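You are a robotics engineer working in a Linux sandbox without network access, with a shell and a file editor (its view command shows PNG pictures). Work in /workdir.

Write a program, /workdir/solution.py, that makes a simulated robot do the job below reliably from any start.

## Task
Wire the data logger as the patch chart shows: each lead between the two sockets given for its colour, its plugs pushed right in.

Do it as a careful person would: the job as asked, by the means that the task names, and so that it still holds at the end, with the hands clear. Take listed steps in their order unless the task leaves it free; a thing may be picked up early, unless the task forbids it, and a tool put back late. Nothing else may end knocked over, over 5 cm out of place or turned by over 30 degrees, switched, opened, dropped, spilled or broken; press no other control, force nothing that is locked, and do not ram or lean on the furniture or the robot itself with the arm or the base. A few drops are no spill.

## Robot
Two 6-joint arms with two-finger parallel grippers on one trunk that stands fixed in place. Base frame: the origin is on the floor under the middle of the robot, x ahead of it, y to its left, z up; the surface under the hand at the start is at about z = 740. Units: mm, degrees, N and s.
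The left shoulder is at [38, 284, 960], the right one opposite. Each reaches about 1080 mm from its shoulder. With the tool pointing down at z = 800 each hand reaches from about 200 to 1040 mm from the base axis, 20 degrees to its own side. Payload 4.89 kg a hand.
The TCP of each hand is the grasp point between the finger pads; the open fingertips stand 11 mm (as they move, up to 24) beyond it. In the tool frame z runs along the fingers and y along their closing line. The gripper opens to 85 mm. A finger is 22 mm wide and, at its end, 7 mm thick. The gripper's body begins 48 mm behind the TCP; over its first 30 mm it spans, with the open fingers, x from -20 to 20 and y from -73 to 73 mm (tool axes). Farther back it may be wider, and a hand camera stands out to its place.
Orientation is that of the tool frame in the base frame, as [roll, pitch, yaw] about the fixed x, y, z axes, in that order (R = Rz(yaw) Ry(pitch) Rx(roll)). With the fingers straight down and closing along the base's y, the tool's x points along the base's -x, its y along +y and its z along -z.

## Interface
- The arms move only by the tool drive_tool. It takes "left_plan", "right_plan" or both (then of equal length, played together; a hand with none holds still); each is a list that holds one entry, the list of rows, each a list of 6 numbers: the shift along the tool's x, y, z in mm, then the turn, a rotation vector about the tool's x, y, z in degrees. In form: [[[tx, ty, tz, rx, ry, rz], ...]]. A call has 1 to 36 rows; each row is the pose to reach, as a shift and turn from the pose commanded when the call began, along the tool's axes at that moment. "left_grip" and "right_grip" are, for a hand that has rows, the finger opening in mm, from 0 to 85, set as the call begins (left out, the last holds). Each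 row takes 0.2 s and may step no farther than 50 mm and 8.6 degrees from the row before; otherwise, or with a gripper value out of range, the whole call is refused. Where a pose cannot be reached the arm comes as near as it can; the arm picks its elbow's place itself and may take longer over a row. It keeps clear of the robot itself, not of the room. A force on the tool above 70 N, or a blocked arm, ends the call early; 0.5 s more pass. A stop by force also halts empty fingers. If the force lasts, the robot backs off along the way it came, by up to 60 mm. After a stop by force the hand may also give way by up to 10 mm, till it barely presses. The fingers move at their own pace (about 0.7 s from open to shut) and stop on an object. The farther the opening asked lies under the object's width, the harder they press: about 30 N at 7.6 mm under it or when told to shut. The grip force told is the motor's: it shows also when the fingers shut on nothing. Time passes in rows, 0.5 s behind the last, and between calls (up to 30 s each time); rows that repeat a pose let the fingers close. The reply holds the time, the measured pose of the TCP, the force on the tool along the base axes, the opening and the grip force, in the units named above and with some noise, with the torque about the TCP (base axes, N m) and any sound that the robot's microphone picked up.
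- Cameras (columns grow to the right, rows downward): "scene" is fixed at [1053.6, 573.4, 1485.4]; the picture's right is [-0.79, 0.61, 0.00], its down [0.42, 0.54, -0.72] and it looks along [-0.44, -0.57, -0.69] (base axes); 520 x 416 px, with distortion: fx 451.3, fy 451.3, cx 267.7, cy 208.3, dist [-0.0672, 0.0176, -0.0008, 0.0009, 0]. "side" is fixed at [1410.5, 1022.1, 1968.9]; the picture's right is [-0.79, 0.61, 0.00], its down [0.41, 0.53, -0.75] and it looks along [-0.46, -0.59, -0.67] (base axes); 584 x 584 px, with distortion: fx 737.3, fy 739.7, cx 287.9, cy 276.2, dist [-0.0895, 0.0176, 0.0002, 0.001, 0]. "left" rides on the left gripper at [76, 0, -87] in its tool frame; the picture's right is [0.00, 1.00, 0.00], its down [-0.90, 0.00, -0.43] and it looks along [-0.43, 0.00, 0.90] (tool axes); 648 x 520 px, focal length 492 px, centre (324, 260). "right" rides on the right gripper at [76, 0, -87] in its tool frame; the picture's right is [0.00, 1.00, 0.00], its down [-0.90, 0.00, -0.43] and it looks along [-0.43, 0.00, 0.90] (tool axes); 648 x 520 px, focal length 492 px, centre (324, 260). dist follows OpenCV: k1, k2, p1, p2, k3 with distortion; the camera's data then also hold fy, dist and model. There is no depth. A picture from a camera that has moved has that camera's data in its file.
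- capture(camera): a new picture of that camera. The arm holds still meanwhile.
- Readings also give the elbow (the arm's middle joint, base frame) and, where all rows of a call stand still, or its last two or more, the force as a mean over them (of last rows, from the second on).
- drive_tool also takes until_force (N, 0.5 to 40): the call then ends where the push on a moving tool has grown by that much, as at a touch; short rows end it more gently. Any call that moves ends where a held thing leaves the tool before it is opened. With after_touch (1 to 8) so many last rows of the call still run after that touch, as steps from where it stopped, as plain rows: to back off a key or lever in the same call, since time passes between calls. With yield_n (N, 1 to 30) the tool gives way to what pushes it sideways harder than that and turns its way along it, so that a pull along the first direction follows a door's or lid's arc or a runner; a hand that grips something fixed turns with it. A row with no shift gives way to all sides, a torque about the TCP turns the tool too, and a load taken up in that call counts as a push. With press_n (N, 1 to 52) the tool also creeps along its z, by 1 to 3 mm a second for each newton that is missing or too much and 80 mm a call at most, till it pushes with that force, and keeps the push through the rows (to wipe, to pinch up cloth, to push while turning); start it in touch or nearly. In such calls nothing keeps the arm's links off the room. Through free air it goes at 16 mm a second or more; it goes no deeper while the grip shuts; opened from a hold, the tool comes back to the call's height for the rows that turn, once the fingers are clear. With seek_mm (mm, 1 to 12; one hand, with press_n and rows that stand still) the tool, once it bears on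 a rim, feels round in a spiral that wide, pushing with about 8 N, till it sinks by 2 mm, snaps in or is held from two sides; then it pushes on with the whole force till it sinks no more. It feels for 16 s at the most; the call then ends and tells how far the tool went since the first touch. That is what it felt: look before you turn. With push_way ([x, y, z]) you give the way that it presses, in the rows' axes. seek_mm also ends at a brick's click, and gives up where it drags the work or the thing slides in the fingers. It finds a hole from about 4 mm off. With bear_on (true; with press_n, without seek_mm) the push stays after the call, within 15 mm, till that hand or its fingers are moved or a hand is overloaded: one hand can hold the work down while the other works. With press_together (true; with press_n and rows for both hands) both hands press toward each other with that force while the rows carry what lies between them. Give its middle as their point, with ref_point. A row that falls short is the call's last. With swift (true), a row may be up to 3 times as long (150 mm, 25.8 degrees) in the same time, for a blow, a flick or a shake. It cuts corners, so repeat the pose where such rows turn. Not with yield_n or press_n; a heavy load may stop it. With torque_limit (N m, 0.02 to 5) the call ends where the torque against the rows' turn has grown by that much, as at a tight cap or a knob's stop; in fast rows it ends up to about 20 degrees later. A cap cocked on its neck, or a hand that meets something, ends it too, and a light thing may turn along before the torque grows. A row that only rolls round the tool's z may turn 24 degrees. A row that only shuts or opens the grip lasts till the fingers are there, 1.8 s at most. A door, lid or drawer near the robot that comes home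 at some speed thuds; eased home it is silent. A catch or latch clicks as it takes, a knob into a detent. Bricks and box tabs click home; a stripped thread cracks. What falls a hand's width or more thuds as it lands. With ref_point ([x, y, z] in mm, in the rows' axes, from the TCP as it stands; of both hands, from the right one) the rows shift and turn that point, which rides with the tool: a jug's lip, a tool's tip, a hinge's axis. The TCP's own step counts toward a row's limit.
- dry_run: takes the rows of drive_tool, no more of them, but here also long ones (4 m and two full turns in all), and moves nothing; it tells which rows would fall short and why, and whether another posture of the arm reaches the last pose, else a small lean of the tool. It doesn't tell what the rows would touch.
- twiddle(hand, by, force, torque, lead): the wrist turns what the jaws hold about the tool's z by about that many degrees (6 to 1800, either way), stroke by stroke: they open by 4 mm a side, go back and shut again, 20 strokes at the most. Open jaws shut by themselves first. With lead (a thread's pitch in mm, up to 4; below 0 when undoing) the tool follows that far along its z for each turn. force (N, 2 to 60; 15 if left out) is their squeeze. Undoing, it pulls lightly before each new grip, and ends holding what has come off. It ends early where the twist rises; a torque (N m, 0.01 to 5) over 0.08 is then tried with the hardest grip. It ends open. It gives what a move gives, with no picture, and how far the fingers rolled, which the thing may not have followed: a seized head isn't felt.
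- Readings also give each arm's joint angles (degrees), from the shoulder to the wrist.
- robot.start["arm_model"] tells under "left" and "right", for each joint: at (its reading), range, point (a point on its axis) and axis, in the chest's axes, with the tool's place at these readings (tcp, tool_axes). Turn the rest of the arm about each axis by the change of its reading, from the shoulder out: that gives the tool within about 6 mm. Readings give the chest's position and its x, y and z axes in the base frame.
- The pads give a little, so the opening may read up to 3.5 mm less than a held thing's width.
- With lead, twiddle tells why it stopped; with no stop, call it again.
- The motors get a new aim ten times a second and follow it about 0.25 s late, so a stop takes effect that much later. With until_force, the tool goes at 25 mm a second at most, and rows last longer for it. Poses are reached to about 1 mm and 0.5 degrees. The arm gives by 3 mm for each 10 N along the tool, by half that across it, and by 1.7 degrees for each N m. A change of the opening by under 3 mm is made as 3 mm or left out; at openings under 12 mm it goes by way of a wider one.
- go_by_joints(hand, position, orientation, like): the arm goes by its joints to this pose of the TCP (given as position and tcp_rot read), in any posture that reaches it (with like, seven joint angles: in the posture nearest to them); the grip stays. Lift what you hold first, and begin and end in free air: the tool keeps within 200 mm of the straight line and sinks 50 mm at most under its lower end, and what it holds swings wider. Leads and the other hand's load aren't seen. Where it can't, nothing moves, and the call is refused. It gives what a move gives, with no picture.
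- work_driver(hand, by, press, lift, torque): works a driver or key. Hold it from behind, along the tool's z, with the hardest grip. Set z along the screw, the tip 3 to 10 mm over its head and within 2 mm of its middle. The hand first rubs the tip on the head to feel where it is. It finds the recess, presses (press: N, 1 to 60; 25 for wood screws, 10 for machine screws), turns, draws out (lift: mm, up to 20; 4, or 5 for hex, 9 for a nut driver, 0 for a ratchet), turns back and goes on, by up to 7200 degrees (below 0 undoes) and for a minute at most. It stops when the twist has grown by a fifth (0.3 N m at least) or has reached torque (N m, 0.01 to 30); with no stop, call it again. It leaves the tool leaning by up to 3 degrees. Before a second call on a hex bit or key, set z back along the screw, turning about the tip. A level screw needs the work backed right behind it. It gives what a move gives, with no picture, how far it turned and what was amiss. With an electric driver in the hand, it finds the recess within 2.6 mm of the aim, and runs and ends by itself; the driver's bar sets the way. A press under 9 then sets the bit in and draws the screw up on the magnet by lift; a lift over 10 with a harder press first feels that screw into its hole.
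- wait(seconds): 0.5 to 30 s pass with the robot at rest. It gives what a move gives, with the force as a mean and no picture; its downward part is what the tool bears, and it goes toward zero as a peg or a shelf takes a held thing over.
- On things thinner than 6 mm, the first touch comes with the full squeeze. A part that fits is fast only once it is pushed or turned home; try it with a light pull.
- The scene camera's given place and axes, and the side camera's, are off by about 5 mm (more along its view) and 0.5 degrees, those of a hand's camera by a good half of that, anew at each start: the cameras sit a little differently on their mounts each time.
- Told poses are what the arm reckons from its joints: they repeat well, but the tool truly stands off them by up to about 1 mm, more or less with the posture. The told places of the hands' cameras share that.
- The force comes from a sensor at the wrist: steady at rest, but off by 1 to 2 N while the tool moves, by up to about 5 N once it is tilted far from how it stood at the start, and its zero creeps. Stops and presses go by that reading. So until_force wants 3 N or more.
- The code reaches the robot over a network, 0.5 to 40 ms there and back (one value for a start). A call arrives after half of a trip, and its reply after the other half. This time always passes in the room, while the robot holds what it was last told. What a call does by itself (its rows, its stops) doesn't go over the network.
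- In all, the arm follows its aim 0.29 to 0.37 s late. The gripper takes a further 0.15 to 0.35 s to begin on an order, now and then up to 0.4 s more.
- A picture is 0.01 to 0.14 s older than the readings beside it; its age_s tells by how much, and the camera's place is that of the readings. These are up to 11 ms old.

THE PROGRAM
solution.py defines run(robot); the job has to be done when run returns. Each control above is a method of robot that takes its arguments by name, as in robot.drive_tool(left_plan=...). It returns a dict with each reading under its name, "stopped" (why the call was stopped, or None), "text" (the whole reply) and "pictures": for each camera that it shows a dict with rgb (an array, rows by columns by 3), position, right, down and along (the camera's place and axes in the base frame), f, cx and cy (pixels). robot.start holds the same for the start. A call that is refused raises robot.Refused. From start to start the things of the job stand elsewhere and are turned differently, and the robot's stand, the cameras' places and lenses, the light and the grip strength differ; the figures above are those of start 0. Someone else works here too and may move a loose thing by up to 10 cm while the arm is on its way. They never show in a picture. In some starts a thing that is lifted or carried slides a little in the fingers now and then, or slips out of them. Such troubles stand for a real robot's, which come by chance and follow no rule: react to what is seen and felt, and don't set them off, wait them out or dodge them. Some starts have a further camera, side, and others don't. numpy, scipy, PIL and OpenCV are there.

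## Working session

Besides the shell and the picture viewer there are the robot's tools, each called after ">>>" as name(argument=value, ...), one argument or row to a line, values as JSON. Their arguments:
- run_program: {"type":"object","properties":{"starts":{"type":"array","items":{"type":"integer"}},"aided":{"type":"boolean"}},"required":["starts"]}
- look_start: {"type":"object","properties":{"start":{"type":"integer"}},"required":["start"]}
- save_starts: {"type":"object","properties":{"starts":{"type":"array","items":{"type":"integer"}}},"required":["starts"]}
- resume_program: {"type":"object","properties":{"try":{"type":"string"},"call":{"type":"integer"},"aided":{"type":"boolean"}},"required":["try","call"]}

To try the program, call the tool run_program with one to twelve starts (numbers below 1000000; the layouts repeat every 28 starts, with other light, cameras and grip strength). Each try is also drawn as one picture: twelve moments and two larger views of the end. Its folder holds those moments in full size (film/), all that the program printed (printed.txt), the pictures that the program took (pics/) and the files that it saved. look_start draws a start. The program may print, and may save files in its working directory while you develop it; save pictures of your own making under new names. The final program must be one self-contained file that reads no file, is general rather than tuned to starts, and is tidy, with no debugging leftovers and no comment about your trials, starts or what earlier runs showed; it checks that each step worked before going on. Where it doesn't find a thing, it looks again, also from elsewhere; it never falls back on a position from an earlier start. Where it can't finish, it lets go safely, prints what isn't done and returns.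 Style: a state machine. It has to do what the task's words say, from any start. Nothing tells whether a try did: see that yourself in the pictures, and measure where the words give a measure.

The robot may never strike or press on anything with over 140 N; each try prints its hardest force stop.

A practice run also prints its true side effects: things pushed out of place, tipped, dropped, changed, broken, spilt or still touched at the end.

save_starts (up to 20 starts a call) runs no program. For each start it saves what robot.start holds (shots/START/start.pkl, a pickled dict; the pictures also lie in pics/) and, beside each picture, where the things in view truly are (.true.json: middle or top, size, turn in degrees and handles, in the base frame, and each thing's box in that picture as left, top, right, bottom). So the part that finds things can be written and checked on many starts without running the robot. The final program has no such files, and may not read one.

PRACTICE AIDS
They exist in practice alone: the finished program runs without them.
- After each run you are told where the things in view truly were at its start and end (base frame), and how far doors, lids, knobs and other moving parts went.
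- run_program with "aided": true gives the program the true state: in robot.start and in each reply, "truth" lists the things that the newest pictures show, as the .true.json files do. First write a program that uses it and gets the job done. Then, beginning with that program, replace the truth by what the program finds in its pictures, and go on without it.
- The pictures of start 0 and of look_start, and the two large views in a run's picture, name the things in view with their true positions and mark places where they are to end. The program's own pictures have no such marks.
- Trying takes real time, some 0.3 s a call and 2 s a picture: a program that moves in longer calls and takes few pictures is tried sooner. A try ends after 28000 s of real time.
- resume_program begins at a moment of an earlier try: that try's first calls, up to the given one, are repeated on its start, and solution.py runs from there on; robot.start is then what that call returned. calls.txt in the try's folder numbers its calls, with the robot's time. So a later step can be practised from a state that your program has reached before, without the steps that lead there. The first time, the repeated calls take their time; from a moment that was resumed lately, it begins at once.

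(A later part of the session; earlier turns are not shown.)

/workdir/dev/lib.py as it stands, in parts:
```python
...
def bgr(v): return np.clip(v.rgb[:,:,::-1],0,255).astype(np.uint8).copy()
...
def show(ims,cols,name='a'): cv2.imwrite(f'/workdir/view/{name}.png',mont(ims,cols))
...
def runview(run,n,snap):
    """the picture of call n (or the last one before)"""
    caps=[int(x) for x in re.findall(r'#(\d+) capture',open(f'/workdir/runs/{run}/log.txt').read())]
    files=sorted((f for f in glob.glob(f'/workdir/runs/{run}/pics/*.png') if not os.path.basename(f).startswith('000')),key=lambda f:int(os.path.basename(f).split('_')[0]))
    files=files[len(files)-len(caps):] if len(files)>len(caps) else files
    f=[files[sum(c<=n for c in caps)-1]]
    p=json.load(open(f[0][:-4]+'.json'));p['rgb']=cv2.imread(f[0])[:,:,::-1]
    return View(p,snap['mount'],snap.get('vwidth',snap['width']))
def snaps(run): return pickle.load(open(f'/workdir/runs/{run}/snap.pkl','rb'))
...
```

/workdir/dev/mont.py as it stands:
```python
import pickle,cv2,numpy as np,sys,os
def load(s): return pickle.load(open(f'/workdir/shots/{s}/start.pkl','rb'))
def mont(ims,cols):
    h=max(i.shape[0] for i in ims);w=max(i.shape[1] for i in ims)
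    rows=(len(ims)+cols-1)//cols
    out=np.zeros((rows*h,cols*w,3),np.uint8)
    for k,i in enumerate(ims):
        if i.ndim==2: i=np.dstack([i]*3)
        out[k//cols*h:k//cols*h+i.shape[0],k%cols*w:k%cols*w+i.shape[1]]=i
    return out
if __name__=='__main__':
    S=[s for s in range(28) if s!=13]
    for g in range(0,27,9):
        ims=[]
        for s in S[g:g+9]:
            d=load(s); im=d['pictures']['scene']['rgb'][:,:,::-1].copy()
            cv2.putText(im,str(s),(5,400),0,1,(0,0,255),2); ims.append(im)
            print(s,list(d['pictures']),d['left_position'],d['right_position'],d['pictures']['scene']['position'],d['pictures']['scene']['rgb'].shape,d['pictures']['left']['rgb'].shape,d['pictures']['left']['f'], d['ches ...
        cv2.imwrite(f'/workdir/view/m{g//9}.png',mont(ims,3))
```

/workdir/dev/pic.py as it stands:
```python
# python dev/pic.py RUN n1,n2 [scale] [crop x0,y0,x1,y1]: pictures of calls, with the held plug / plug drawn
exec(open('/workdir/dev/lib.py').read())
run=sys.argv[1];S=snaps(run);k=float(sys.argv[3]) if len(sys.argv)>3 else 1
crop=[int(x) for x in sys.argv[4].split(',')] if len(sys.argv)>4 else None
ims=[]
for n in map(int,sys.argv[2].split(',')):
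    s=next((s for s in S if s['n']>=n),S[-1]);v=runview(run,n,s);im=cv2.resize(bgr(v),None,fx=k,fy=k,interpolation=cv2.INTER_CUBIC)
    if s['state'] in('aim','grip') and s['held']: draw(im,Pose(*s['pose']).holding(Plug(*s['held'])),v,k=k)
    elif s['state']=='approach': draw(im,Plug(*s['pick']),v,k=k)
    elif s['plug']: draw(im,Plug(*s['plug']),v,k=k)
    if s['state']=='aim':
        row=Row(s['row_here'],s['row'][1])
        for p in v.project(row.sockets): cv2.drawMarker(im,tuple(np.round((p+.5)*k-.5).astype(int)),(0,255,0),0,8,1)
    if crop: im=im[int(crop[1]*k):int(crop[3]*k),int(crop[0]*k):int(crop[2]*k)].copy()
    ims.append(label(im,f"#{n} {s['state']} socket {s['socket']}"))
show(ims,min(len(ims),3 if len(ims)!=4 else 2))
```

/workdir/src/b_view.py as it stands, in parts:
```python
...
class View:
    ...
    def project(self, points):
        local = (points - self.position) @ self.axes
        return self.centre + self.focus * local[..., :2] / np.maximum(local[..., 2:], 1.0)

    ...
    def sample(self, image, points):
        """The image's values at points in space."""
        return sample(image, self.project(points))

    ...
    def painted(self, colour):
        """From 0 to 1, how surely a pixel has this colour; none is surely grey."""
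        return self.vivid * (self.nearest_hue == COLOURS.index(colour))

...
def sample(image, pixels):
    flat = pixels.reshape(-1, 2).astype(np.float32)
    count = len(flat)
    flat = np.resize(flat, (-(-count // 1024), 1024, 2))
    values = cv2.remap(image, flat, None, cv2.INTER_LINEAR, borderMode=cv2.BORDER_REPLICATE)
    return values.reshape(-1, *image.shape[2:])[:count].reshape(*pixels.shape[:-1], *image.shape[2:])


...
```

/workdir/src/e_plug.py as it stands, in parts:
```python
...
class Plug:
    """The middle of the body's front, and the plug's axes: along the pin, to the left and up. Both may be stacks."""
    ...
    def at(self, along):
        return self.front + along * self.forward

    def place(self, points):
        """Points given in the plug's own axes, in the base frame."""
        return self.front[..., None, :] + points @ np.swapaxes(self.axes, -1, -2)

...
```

View /workdir/view/a.png

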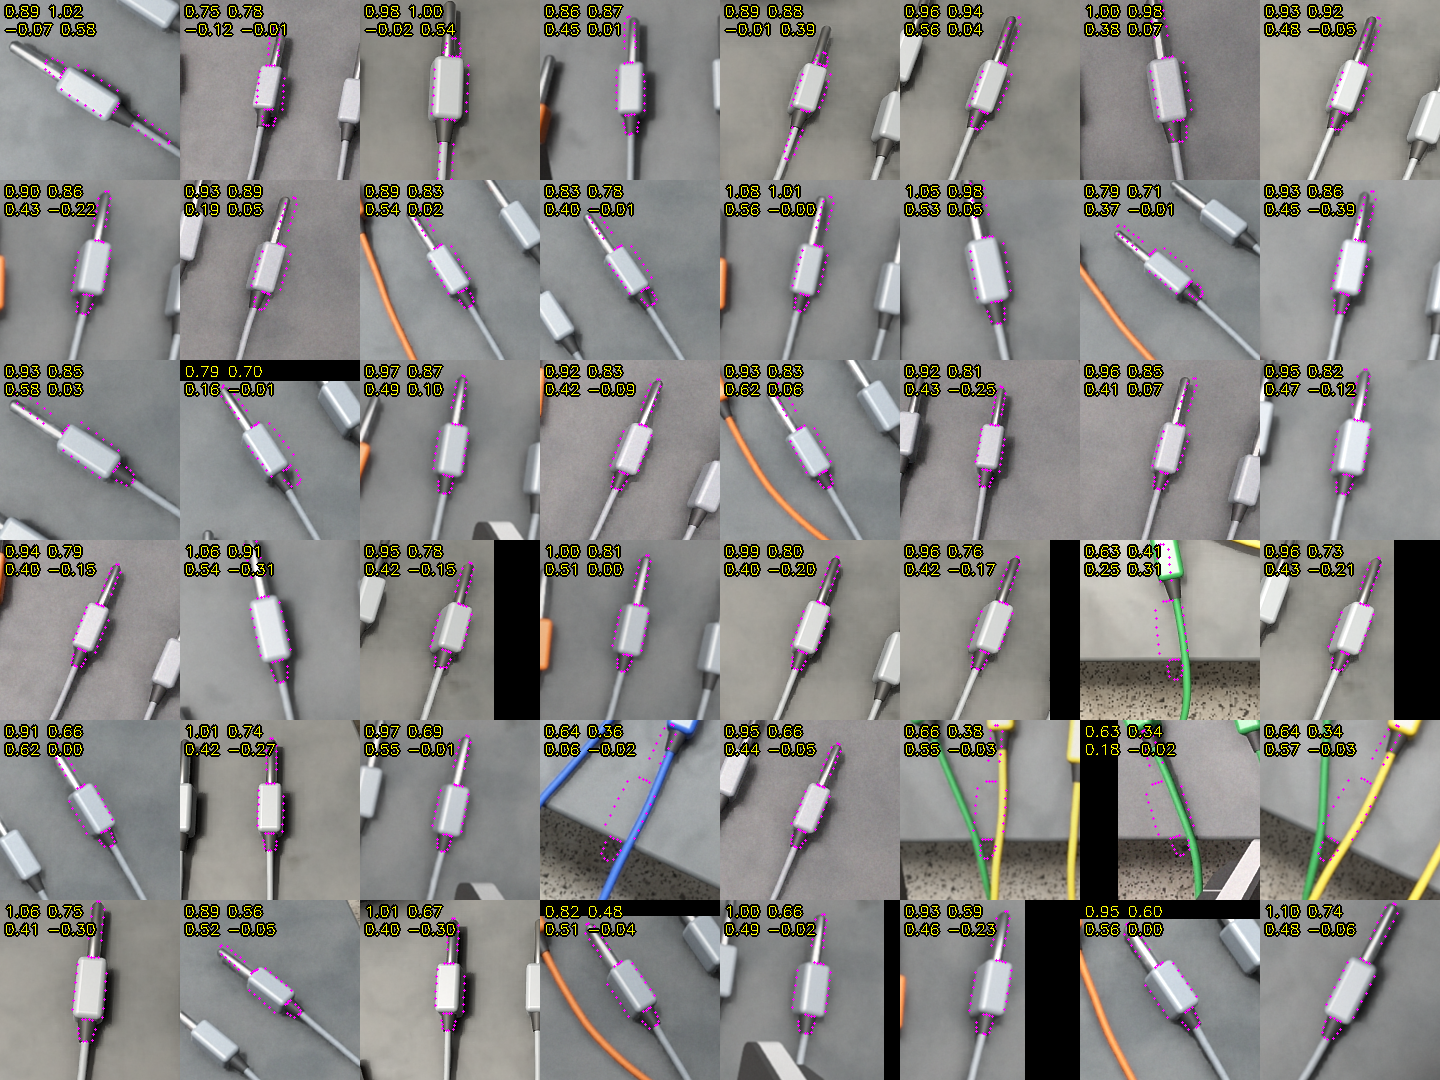

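```bash
cd /workdir && awk '/#76 /,/#96 /' runs/010_start1/log.txt | cut -c1-220; echo ......; awk '/#131 /,/#143 /' runs/010_start7/log.txt | cut -c1-220; echo .....;  awk '/#249 /,/#288 /' runs/010_start7/log.txt | cut -c1-220
```

```text
   #76 capture
   loose red(347,89,-6) red(296,82,-6) orange(576,124,0) orange(524,124,-0) yellow(174,211,-1) yellow(69,231,20) green(122,208,7) green(11,189,23) blue(197,110,26) blue(241,83,31) purple(407,103,-20) purple(445,149,157) 
[choose] t=137.3
=== socket 3 blue aside
[study] t=137.3
   #77 t140.2 l rows6 {'left_grip': 85.0} [762.9, 100.1, 862.5] f [-0.05, -0.21, -0.94] w 85.3 0.1
   #78 capture
   #79 t143.1 l rows5 {'left_grip': 85.0} [780.0, 119.5, 928.5] f [-0.27, 0.35, -0.59] w 85.3 0.1
   #80 capture
   left Grasp(along=-21, pitch=30, yaw=0, roll=0, lift=1.3) direct False crossings [] blue(198,111,26) rest blue(219,212,0) ERR [-0.5 -0.5 -0.2] yaw 0.1 tilt est -0.4 true 0 at [779.0, 27.0, 747.0]
[approach] t=143.1
   #81 t146.4 l rows7 {'left_grip': 21.0} [761.2, 61.5, 829.7] f [-0.2, 0.0, 0.1] w 21.1 0.1
   #82 capture
   [780.6  22.8 745.3] ERR [-0.4 -0.4 -1.2] yaw 0.1 tilt est -6.1 true 0 at [779.0, 27.0, 747.0]
[grip] t=146.4
   #83 t147.7 l rows2  [764.4, 56.1, 806.6] f [-0.3, 0.2, 0.0] w 21.1 0.0
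   #84 t150.4 l rows10 {'until_force': 6} [768.7, 46.9, 767.2] f [-0.7, 0.3, -0.2] w 21.1 0.1
   #85 t152.3 l rows4 {'left_grip': 0.0} [768.7, 46.9, 767.2] f [-0.36, 0.2, -0.03] w 14.0 37.9
   #86 capture
   held [13.3 -0.3 32. ] [48.8 -0.5 30. ] ERR [ 0.6  0.4 -0.8] yaw 0.3 tilt est -1.7 true 0 at [778.0, 27.0, 747.0] rowshift None
[lift] t=152.3
   #87 t153.6 l rows2 {'until_force': 14.0} [768.7, 46.8, 768.5] f [-0.5, 0.0, -0.4] w 14.0 38.2
   #88 t155.7 l rows5 {'until_force': 14.0} [768.9, 46.7, 798.2] f [-0.3, 0.4, -0.9] w 14.0 38.0
[shift] t=155.7
   #89 t160.3 l rows11 {'until_force': 14.0} [759.5, 141.0, 802.7] f [-0.4, -0.5, -0.8] w 14.0 37.5
   #90 t162.5 l rows5 {'until_force': 14.0} [758.7, 151.6, 773.6] f [0.7, -0.4, -0.7] w 14.0 38.2
[put_down] t=162.5
   #91 t163.8 l rows3 {'until_force': 6} [758.9, 151.5, 767.4] f [0.0, -0.2, -0.3] w 14.0 37.7
   #92 t165.7 l rows4 {'left_grip': 21.0} [759.0, 151.5, 767.4] f [0.07, -0.07, 0.14] w 20.9 0.2
   #93 t169.2 l rows10 {'until_force': 10} [758.9, 169.3, 829.8] f [-0.2, -0.3, -0.8] w 20.9 0.1
   #94 t170.9 l rows5 {'left_grip': 85.0} [759.3, 197.7, 892.9] f [-0.34, 0.07, -0.74] w 85.3 0.1
   #95 capture
   loose red(347,89,-7) red(296,82,-6) orange(576,124,0) orange(524,124,-0) yellow(69,231,20) yellow(172,211,2) green(122,208,7) green(11,189,23) blue(181,183,36) blue(242,84,31) purple(407,103,-20) purple(445,149,157) g
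[choose] t=170.9
=== socket 3 blue aside
[study] t=170.9
   #96 t173.7 l rows5 {'left_grip': 85.0} [773.5, 169.2, 862.6] f [0.12, -0.06, -0.76] w 85.3 0.1
......
   #131 capture
   loose red(341,47,6) red(289,53,6) orange(576,58,-6) orange(523,53,0) yellow(146,234,49) yellow(170,206,45) green(105,213,15) green(40,214,27) blue(234,213,16) blue(271,152,21) purple(472,59,8) purple(420,66,8) grey(64
[choose] t=232.4
=== socket 6 blue aside
[study] t=232.4
   #132 t235.7 l rows7 {'left_grip': 85.0} [756.0, 31.0, 865.5] f [0.73, 0.41, 1.1] w 84.8 0.0
   #133 capture
   #134 t239.0 l rows7 {'left_grip': 85.0} [757.0, 19.3, 929.3] f [1.28, 0.56, 1.06] w 84.8 0.1
   #135 capture
   left Grasp(along=11, pitch=8, yaw=0, roll=0.0, lift=1.3) direct False crossings [] blue(271,152,21) rest blue(274,213,15) ERR [-0.3 -0.1  0.3] yaw 0.3 tilt est -0.1 true 0 at [755.0, -31.0, 747.0]
[approach] t=239.0
   #136 t242.2 l rows7 {'left_grip': 14.0} [758.1, -39.1, 832.3] f [0.5, 0.0, 0.9] w 14.4 0.1
   #137 capture
   [756.6 -35.5 747.2] ERR [-0.2 -0.1  0.2] yaw 0.1 tilt est 0.2 true 0 at [755.0, -31.0, 747.0]
[grip] t=242.2
   #138 t243.5 l rows2  [759.1, -40.8, 806.9] f [0.0, -0.4, 0.8] w 14.4 0.1
   #139 t246.1 l rows10 {'until_force': 6} [759.2, -42.7, 766.6] f [0.1, -0.2, 0.4] w 14.4 0.1
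   #140 t248.0 l rows4 {'left_grip': 0.0} [759.2, -42.7, 766.7] f [0.23, -0.26, 0.53] w 14.1 36.8
[let_go] t=248.0
   #141 t251.4 l rows10 {'until_force': 10} [757.9, -39.4, 831.8] f [0.2, -0.4, -0.2] w 14.1 36.9
[choose] t=251.4
=== socket 6 blue aside
[study] t=251.4
   #142 t253.7 l rows8 {'left_grip': 85.0} [742.1, 44.4, 863.2] f [1.11, 0.28, 1.56] w 85.1 0.1 heard: thud
   #143 capture
.....
   #249 capture
   loose orange(576,58,-6) orange(523,53,-0) yellow(36,136,66) green(105,213,15) green(40,214,27) blue(322,180,-37) blue(298,135,-52) purple(472,59,8) purple(420,67,8) grey(689,114,-23) grey(641,92,-21)
[choose] t=462.3
=== socket 1 yellow seat
[study] t=462.3
   #250 t466.2 l rows11 {'left_grip': 85.0} [932.5, 14.5, 856.4] f [3.08, 0.71, 1.65] w 84.8 0.1
   #251 capture
   #252 t469.2 l rows6 {'left_grip': 85.0} [970.7, 48.8, 920.7] f [2.6, 0.89, 1.4] w 84.8 0.1
   #253 capture
   left Grasp(along=-12, pitch=40, yaw=-15, roll=0, lift=1.3) direct False crossings [] yellow(36,136,65) rest yellow(190,217,35) ERR [-0.1 -0.4  0.3] yaw -0.7 tilt est -0.2 true 0 at [988.0, -49.0, 747.0]
[approach] t=469.2
   #254 t472.9 l rows8 {'left_grip': 26.4} [957.3, -27.6, 827.7] f [3.4, 0.7, 1.7] w 26.9 0.0
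   #255 capture
   [992.6 -50.9 747.2] ERR [-0.1  0.1  0.4] yaw -0.3 tilt est -1.3 true 0 at [988.0, -49.0, 747.0]
[grip] t=472.9
   #256 t474.1 l rows2  [965.1, -32.1, 804.1] f [3.5, 0.5, 1.7] w 26.9 0.0
   #257 t476.6 l rows9 {'until_force': 6} [975.8, -41.2, 766.9] f [3.5, 0.9, 1.7] w 26.9 0.1
   #258 t478.4 l rows4 {'left_grip': 0.0} [975.8, -41.2, 766.8] f [3.29, 0.78, 1.74] w 14.1 37.3
   #259 capture
   held [ 1.6 -0.1 26.9] [42.8  0.4 38. ] ERR [-0.1  0.5  0.3] yaw 0.3 tilt est -1.9 true 0 at [986.0, -50.0, 747.0] rowshift [-0.1 -0.1  0. ]
[lift] t=478.4
   #260 t479.6 l rows2 {'until_force': 14.0} [975.9, -41.1, 769.0] f [3.7, 0.7, 1.3] w 14.1 36.3
   #261 t481.6 l rows4 {'until_force': 14.0} [975.8, -41.1, 798.0] f [3.1, 1.0, 0.7] w 14.1 37.0
[shift] t=481.6
   #262 t488.9 l rows18 {'until_force': 14.0} [833.6, 35.5, 801.2] f [4.0, 0.8, 1.4] w 14.1 36.6
   #263 t491.0 l rows5 {'until_force': 14.0} [827.3, 45.1, 772.4] f [4.0, 0.9, 1.6] w 14.1 36.8
[put_down] t=491.0
   #264 t492.3 l rows3 {'until_force': 6} [827.3, 44.7, 770.0] f [2.2, 0.2, 6.9] w 14.1 37.5
      SHORT by 3.1 mm 0.1 deg
   #265 t494.9 l rows4 {'left_grip': 26.4} [827.2, 44.4, 770.6] f [3.71, 0.84, 1.99] w 26.9 0.0
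   #266 t498.4 l rows10 {'until_force': 10} [813.7, 64.5, 827.4] f [3.7, 0.5, 1.4] w 26.9 0.1
      SHORT by 4.1 mm 0.0 deg
   #267 t500.9 l rows9 {'left_grip': 85.0} [820.7, 99.0, 894.0] f [1.45, 0.49, 0.66] w 85.1 0.1
   #268 capture
   loose orange(576,58,-6) orange(523,53,-0) yellow(129,213,63) green(102,214,18) green(40,214,27) blue(304,132,-51) blue(333,179,-45) purple(472,59,8) purple(420,67,8) grey(689,114,-23) grey(641,92,-21)
[choose] t=500.9
=== socket 1 yellow seat
[study] t=500.9
   #269 t503.9 l rows7 {'left_grip': 85.0} [839.9, 93.2, 856.5] f [3.3, 0.63, 1.82] w 85.1 0.1
   #270 capture
   #271 t507.2 l rows7 {'left_grip': 85.0} [899.4, 19.4, 929.0] f [1.12, 0.47, 1.01] w 85.1 0.0
   #272 capture
   left Grasp(along=-21, pitch=30, yaw=-15, roll=0, lift=1.3) direct False crossings [] yellow(129,212,63) rest yellow(194,235,35) ERR [-0.2 -0.2  0.4] yaw -0.0 tilt est 0.1 true 1 at [895.0, 27.0, 747.0]
[approach] t=507.2
   #273 t511.1 l rows10 {'left_grip': 26.4} [863.7, 49.2, 830.1] f [2.2, 0.5, 1.3] w 26.9 0.1
   #274 capture
   [899.2  25.4 746.8] ERR [-0.5  0.4  0. ] yaw 0.1 tilt est -2.5 true 1 at [895.0, 27.0, 747.0]
[grip] t=511.1
   #275 t512.3 l rows2  [867.7, 45.6, 806.5] f [2.8, 0.3, 1.4] w 26.9 0.0
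   #276 t514.9 l rows10 {'until_force': 6} [876.5, 38.4, 767.2] f [2.8, 0.5, 1.3] w 26.9 0.0
   #277 t517.0 l rows4 {'left_grip': 0.0} [876.4, 38.4, 767.3] f [2.74, 0.52, 1.47] w 14.1 36.9
   #278 capture
   held [11.9  0.  31.9] [46.8  0.5 33. ] ERR [-0.6 -0.2 -1. ] yaw -0.1 tilt est -5.1 true 0 at [893.0, 24.0, 747.0] rowshift [-0.1 -0.1  0. ]
[lift] t=517.0
   #279 t518.2 l rows2 {'until_force': 14.0} [876.7, 39.0, 768.7] f [2.6, 0.2, 0.7] w 14.1 36.4
   #280 t520.2 l rows5 {'until_force': 14.0} [876.7, 38.2, 799.0] f [2.7, 0.2, 0.5] w 14.1 36.7
[shift] t=520.2
   #281 t523.4 l rows7 {'until_force': 14.0} [824.3, 60.7, 802.5] f [3.4, 0.0, 1.2] w 14.1 36.5
   #282 t525.5 l rows5 {'until_force': 14.0} [817.2, 71.4, 771.8] f [3.0, 0.4, 1.4] w 14.1 36.7
[put_down] t=525.5
   #283 t526.5 l rows2 {'until_force': 6} [817.2, 71.1, 768.0] f [3.3, 0.3, 2.4] w 14.1 37.1
   #284 t528.4 l rows4 {'left_grip': 26.4} [817.3, 71.4, 767.3] f [2.98, 0.42, 1.84] w 26.9 0.0
   #285 t531.9 l rows10 {'until_force': 10} [806.0, 87.6, 829.5] f [2.9, 0.5, 1.1] w 26.9 0.1
   #286 t534.3 l rows9 {'left_grip': 85.0} [815.5, 117.6, 893.2] f [1.67, 0.22, 1.08] w 85.1 0.2
   #287 capture
   loose orange(576,58,-6) orange(523,53,-0) yellow(171,245,59) green(102,214,18) green(40,214,26) blue(334,179,-46) blue(281,149,123) purple(472,59,8) purple(420,67,8) grey(689,114,-23) grey(641,92,-21)
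[choose] t=534.3
=== socket 1 yellow seat
[study] t=534.3
   #288 t537.4 l rows7 {'left_grip': 85.0} [799.6, 128.9, 858.1] f [3.17, 0.74, 2.04] w 85.1 0.1
```

```bash
cd /workdir && python dev/pic.py 010_start7 251,268,287,306,324,347,365,384,403 0.8
```

```text
(no output)
```

View /workdir/view/a.png

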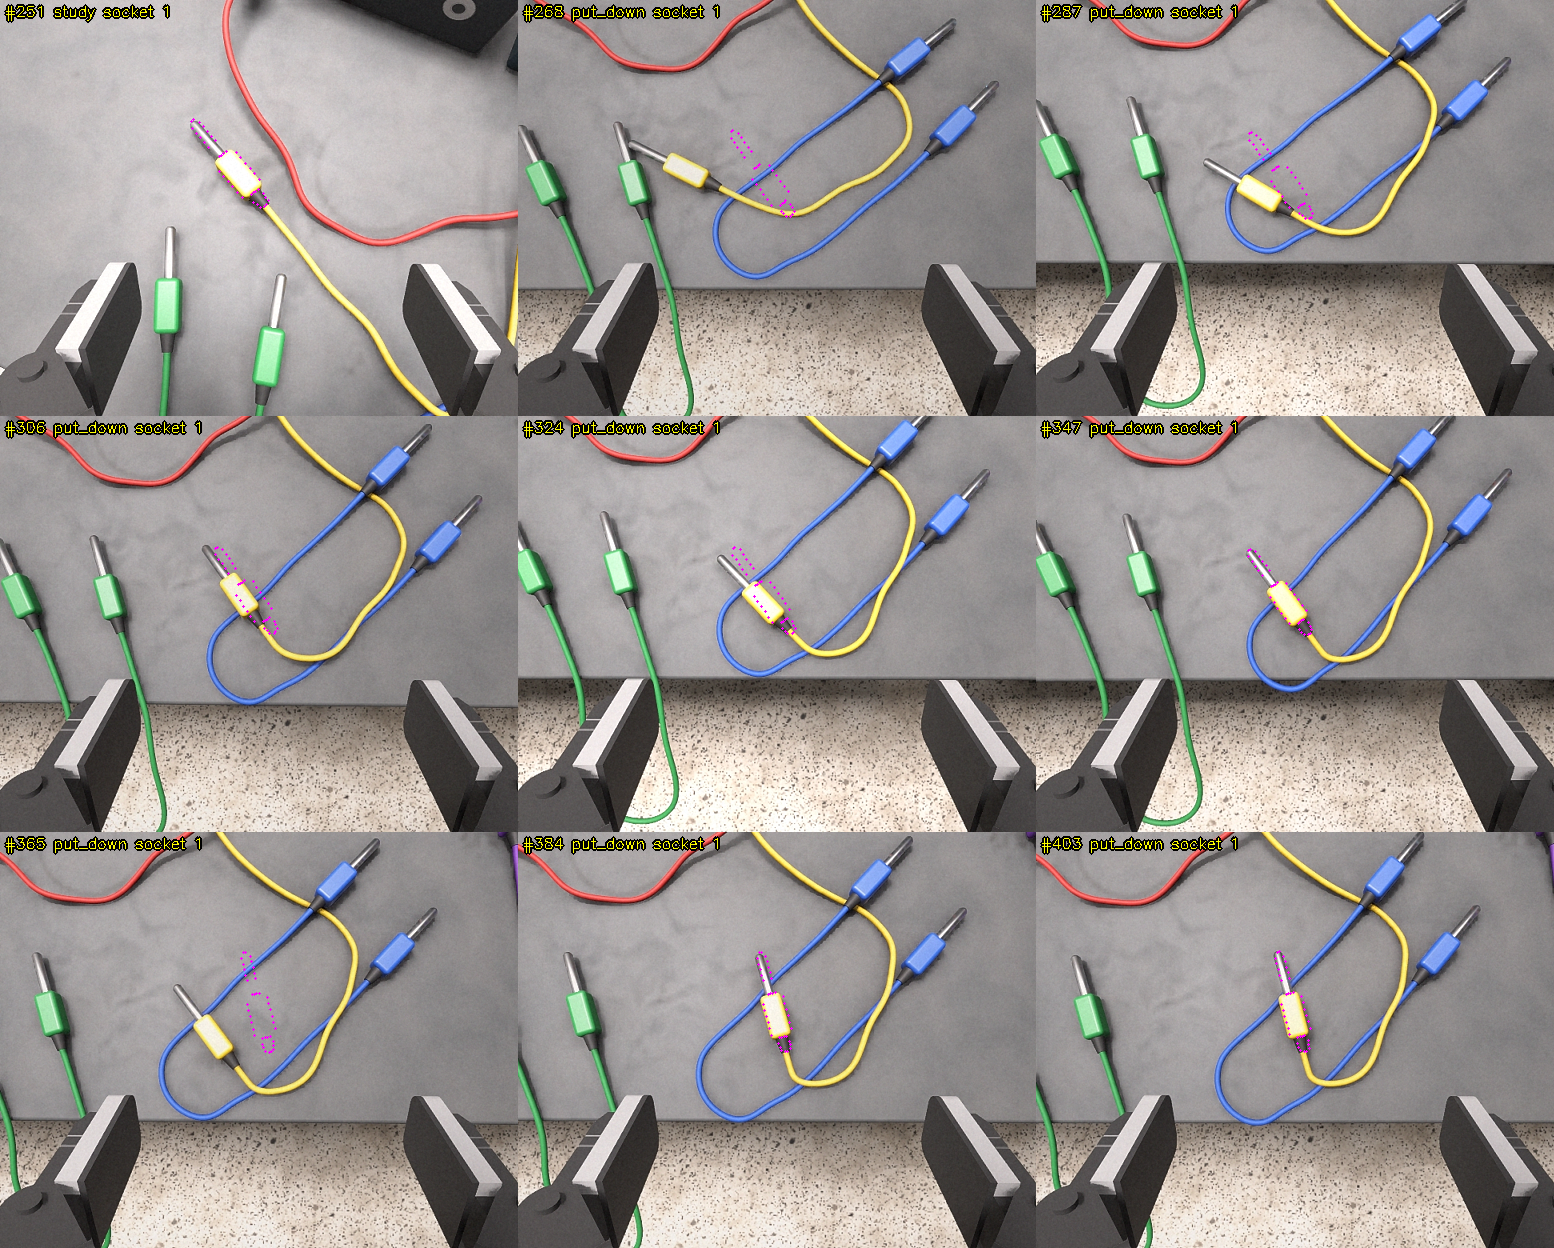

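```bash
cd /workdir && grep -h "crossings \[[^]]" runs/010_start*/log.txt | cut -c1-200; cat dev/t_pick.py
```

```text
   left Grasp(along=-21, pitch=30, yaw=0, roll=0, lift=1.3) direct True crossings [20. 21. 22. 23. 24. 25. 26. 27. 28. 29.] blue(163,188,41) rest blue(163,188,41) ERR [ 0.1  0.5 -0.1] yaw -0.9 tilt es
   left Grasp(along=-12, pitch=30, yaw=0, roll=0, lift=1.3) direct False crossings [-40. -39. -38. -37. -36. -35. -34. -33. -32. -31. -30. -29.] blue(134,112,21) rest blue(264,230,0) ERR [ 1.5  0.  -1
   left Grasp(along=-50.0, pitch=8, yaw=0, roll=0.0, lift=0.2) direct False crossings [-11. -10.  -9.  -8.  -7.  -6.  -5.  -4.  -3.  -2.  -1.   0.] blue(178,109,-4) rest blue(216,212,0) ERR [-0.2  0.5
   left Grasp(along=-21, pitch=30, yaw=0, roll=0, lift=1.3) direct False crossings [29.] green(133,175,-9) rest green(81,231,15) ERR [-0.3 -0.5 -0.1] yaw 0.1 tilt est -0.1 true 2 at [846.0, 91.0, 747.
   left Grasp(along=-21, pitch=30, yaw=0, roll=0, lift=1.3) direct True crossings [21. 22. 23. 24. 25. 26. 27. 28. 29.] blue(222,170,-4) rest blue(222,170,-4) ERR [-0.5  2.2  1.2] yaw 0.4 tilt est -0.
   left Grasp(along=20, pitch=8, yaw=0, roll=0.0, lift=1.3) direct False crossings [-26. -25. -24. -23. -22. -21. -20. -19. -18. -17. -16. -15. -14. -13. -12. -11. -10.  -9.  -8.  -7.  -6.  -5.  -4.] 
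   left Grasp(along=20, pitch=8, yaw=0, roll=0.0, lift=1.3) direct False crossings [-24. -23. -22. -21. -20. -19. -18. -17. -16. -15. -14. -13. -12. -11. -10.  -9.  -8.  -7.  -6.  -5.  -4.] orange(569
   left Grasp(along=-25, pitch=30, yaw=-15, roll=0, lift=1.3) direct False crossings [-8. -7. -6. -5. -4. -3. -2. -1.  0.  1.  2.  3.  4.  5.  6.] yellow(171,244,59) rest yellow(195,217,35) ERR [ 0.2 
   left Grasp(along=20, pitch=8, yaw=0, roll=0.0, lift=1.3) direct False crossings [-34. -33. -32. -31. -30. -29. -28. -27. -26. -25. -24. -23. -22. -21.] yellow(185,213,36) rest yellow(201,235,35) ER
   left Grasp(along=-25, pitch=30, yaw=0, roll=0, lift=1.3) direct False crossings [-10.  -9.  -8.  -7.  -6.  -5.  -4.  -3.  -2.  -1.   0.   1.   2.   3.   4.   5.   6.] yellow(193,237,44) rest yellow
   left Grasp(along=20, pitch=20, yaw=0, roll=0.0, lift=1.3) direct False crossings [-14. -13. -12. -11. -10.  -9.  -8.  -7.  -6.  -5.  -4.  -3.] yellow(196,236,36) rest yellow(245,213,15) ERR [-0.2 -
   left Grasp(along=-21, pitch=30, yaw=0, roll=0, lift=1.3) direct False crossings [-9. -8. -7. -6. -5. -4. -3. -2. -1.  0.  1.  2.  3.  4.  5.  6.] yellow(207,230,38) rest yellow(234,213,15) ERR [0.3
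   left Grasp(along=-21, pitch=30, yaw=30, roll=0, lift=1.3) direct False crossings [1.] yellow(232,214,16) rest yellow(240,213,15) ERR [-0.1  0.5  0.4] yaw -0.4 tilt est -0.2 true 1 at [794.0, 31.0, 
   left Grasp(along=-12, pitch=30, yaw=0, roll=0, lift=1.3) direct False crossings [-40. -39. -38. -37. -36. -35. -34. -33. -32. -31. -30.] blue(316,120,-39) rest blue(362,235,-35) ERR [ 0.3 -0.9  0.4
   left Grasp(along=-21, pitch=30, yaw=0, roll=0, lift=1.3) direct False crossings [1. 2. 3. 4. 5. 6. 7. 8.] yellow(124,148,33) rest yellow(172,217,35) ERR [-0.5  0.3  0.4] yaw 0.2 tilt est -0.1 true 
   left Grasp(along=-21, pitch=30, yaw=0, roll=0, lift=1.3) direct False crossings [27. 28. 29.] yellow(126,175,14) rest yellow(172,217,35) ERR [ 0.6 -0.5 -0.6] yaw 0.3 tilt est -0.0 true 8 at [901.0,
   left Grasp(along=20, pitch=8, yaw=0, roll=0.0, lift=1.3) direct False crossings [-26. -14. -13. -12. -11. -10.  -9.  -5.  -4.] orange(523,53,0) rest orange(531,213,-15) 
   left Grasp(along=20, pitch=8, yaw=0, roll=0.0, lift=1.3) direct False crossings [-26.] orange(562,153,9) rest orange(567,212,0) 
   left Grasp(along=-50.0, pitch=8, yaw=0, roll=0.0, lift=0.2) direct False crossings [23. 24. 25. 26. 27. 28. 29.] orange(532,193,19) rest orange(574,212,0) 
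   left Grasp(along=20, pitch=20, yaw=180, roll=0.0, lift=1.3) direct False crossings [-21. -17. -16. -10.  -9.  -8.  -7.  -6.] orange(489,147,112) rest orange(573,212,0) 
   left Grasp(along=-12, pitch=20, yaw=0, roll=0, lift=1.3) direct False crossings [ 1.  2.  3.  4.  5.  6.  7.  8.  9. 10. 11. 12. 13. 14.] yellow(148,149,22) rest yellow(223,213,15) ERR [-0.6 -0.7  
exec(open('/workdir/dev/lib.py').read())
run=sys.argv[1];ns=[int(x) for x in sys.argv[2].split(',')]
class Rb: start=load(int(run.split('start')[1])%28)
arms=[Arm(Rb,'left'),Arm(Rb,'right')];ims=[]
for s in snaps(run):
    if s['state']=='study' and s['n'] in ns:
        v=runview(run,s['n'],s);row=Row(*s['row']);W=Workplace(row);W.seated=s['seated']
        t=time.time();P=find_plugs(v,row);old=Plug(*s['plug'])
        im=bgr(v)
        for q in P: draw(im,q,v,(0,255,0))
        P1=[p for p in P if p.colour==old.colour]
        if P1:
            p=min(P1,key=lambda p:length(p.front-old.front))
            C=Clutter(v,p,[q for q in P if q is not p]);ins=inserting_arm(W,arms,s['socket'])
            k=choose_pick(W,arms,C,s['socket'],ins,[])
            for x in v.project(C.strand): cv2.circle(im,tuple(x.round().astype(int)),2,(255,255,255),-1)
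            im[...,2]=np.maximum(im[...,2],(C.cords>0.4)*255)
            if k:
                tip,h=fingertip(k.grasp.opening),k.grasp.opening/2
                for sd in (1,-1): cv2.polylines(im,[v.project(k.pose.place(np.array([(-11,sd*h,tip),(11,sd*h,tip),(11,sd*(h+7),tip),(-11,sd*(h+7),tip)]))).round().astype(np.int32)],True,(0,0,0),2)
                label(im,f"{k.grasp} {k.direct} {C.against(k.grasp,k.pose):.1f}",34)
            label(im,f"cross {C.crossings[[0,-1]] if len(C.crossings) else ''} n{len(C.crossings)} {time.time()-t:.1f}s",52)
        ims.append(label(im,f"#{s['n']} socket {s['socket']}"))
show(ims,3)
```

```bash
cd /workdir && cat > dev/t_hue.py <<'E'
from lib import *
ims=[]
for run,n in (('010_start2',359),('010_start2',377),('010_start1',441),('010_start7',632),('010_start0',459),('010_start0',380)):
    S=snaps(run);s=next(s for s in S if s['n']>=n);v=runview(run,n,s);v.opening=85;p=Plug(*s['plug'])
    c=np.round(v.project(p.at(-10))).astype(int);sl=np.s_[max(c[1]-90,0):c[1]+90,max(c[0]-90,0):c[0]+90]
    hsv=cv2.cvtColor(v.balanced,cv2.COLOR_RGB2HSV)
    line=p.place(np.array([(-15,y,7.) for y in np.arange(-9,10,1.5)]))
    print(run,v.sample(hsv[...,0],line).round(),v.sample(v.vivid,line).round(1),v.sample(v.rgb,line)[6])
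    f=v.vivid-v.painted('orange')
    ims+=[cv2.resize(bgr(v)[sl],(360,360)),cv2.resize(np.dstack([f*255]*3).astype(np.uint8)[sl],(360,360))]
show(ims,4)
E
cd dev; python t_hue.py
```

```text
010_start2 [130.  12.  23.  30.  41.  41.  44.  43.  43.  45.  30.  18. 348.] [0.  0.5 1.  1.  1.  1.  1.  0.9 0.9 0.5 1.  0.9 0. ] [255.   248.57 213.42]
010_start2 [350.  14.  23.  30.  39.  40.  41.  40.  41.  46.  29.  19. 192.] [0.  0.3 1.  1.  1.  1.  1.  1.  1.  0.6 1.  0.9 0. ] [254.26 241.42 202.42]
010_start1 [ 5. 14. 25. 33. 44. 45. 45. 47. 48. 62. 30. 13.  4.] [0.3 1.  1.  1.  0.5 0.4 0.4 0.3 0.2 0.  1.  0.1 0. ] [254.44 241.   203.5 ]
010_start7 [282.  10.  24.  32.  43.  44.  42.  41.  44.  55.  31.  19.  62.] [0.  0.6 1.  1.  0.8 0.7 0.7 0.7 0.4 0.1 1.  0.5 0. ] [255.   234.14 202.09]
010_start0 [313.  12.  23.  27.  33.  34.  34.  34.  35.  41.  27.  17. 189.] [0.  1.  1.  1.  1.  1.  1.  1.  1.  0.9 1.  0.8 0. ] [255.   225.67 184.34]
010_start0 [147.  16.  23.  26.  30.  31.  32.  31.  32.  30.  25.  18.   8.] [0.  1.  1.  1.  1.  0.9 0.8 0.8 0.7 0.9 1.  0.7 0. ] [231.88 200.76 163.75]
```

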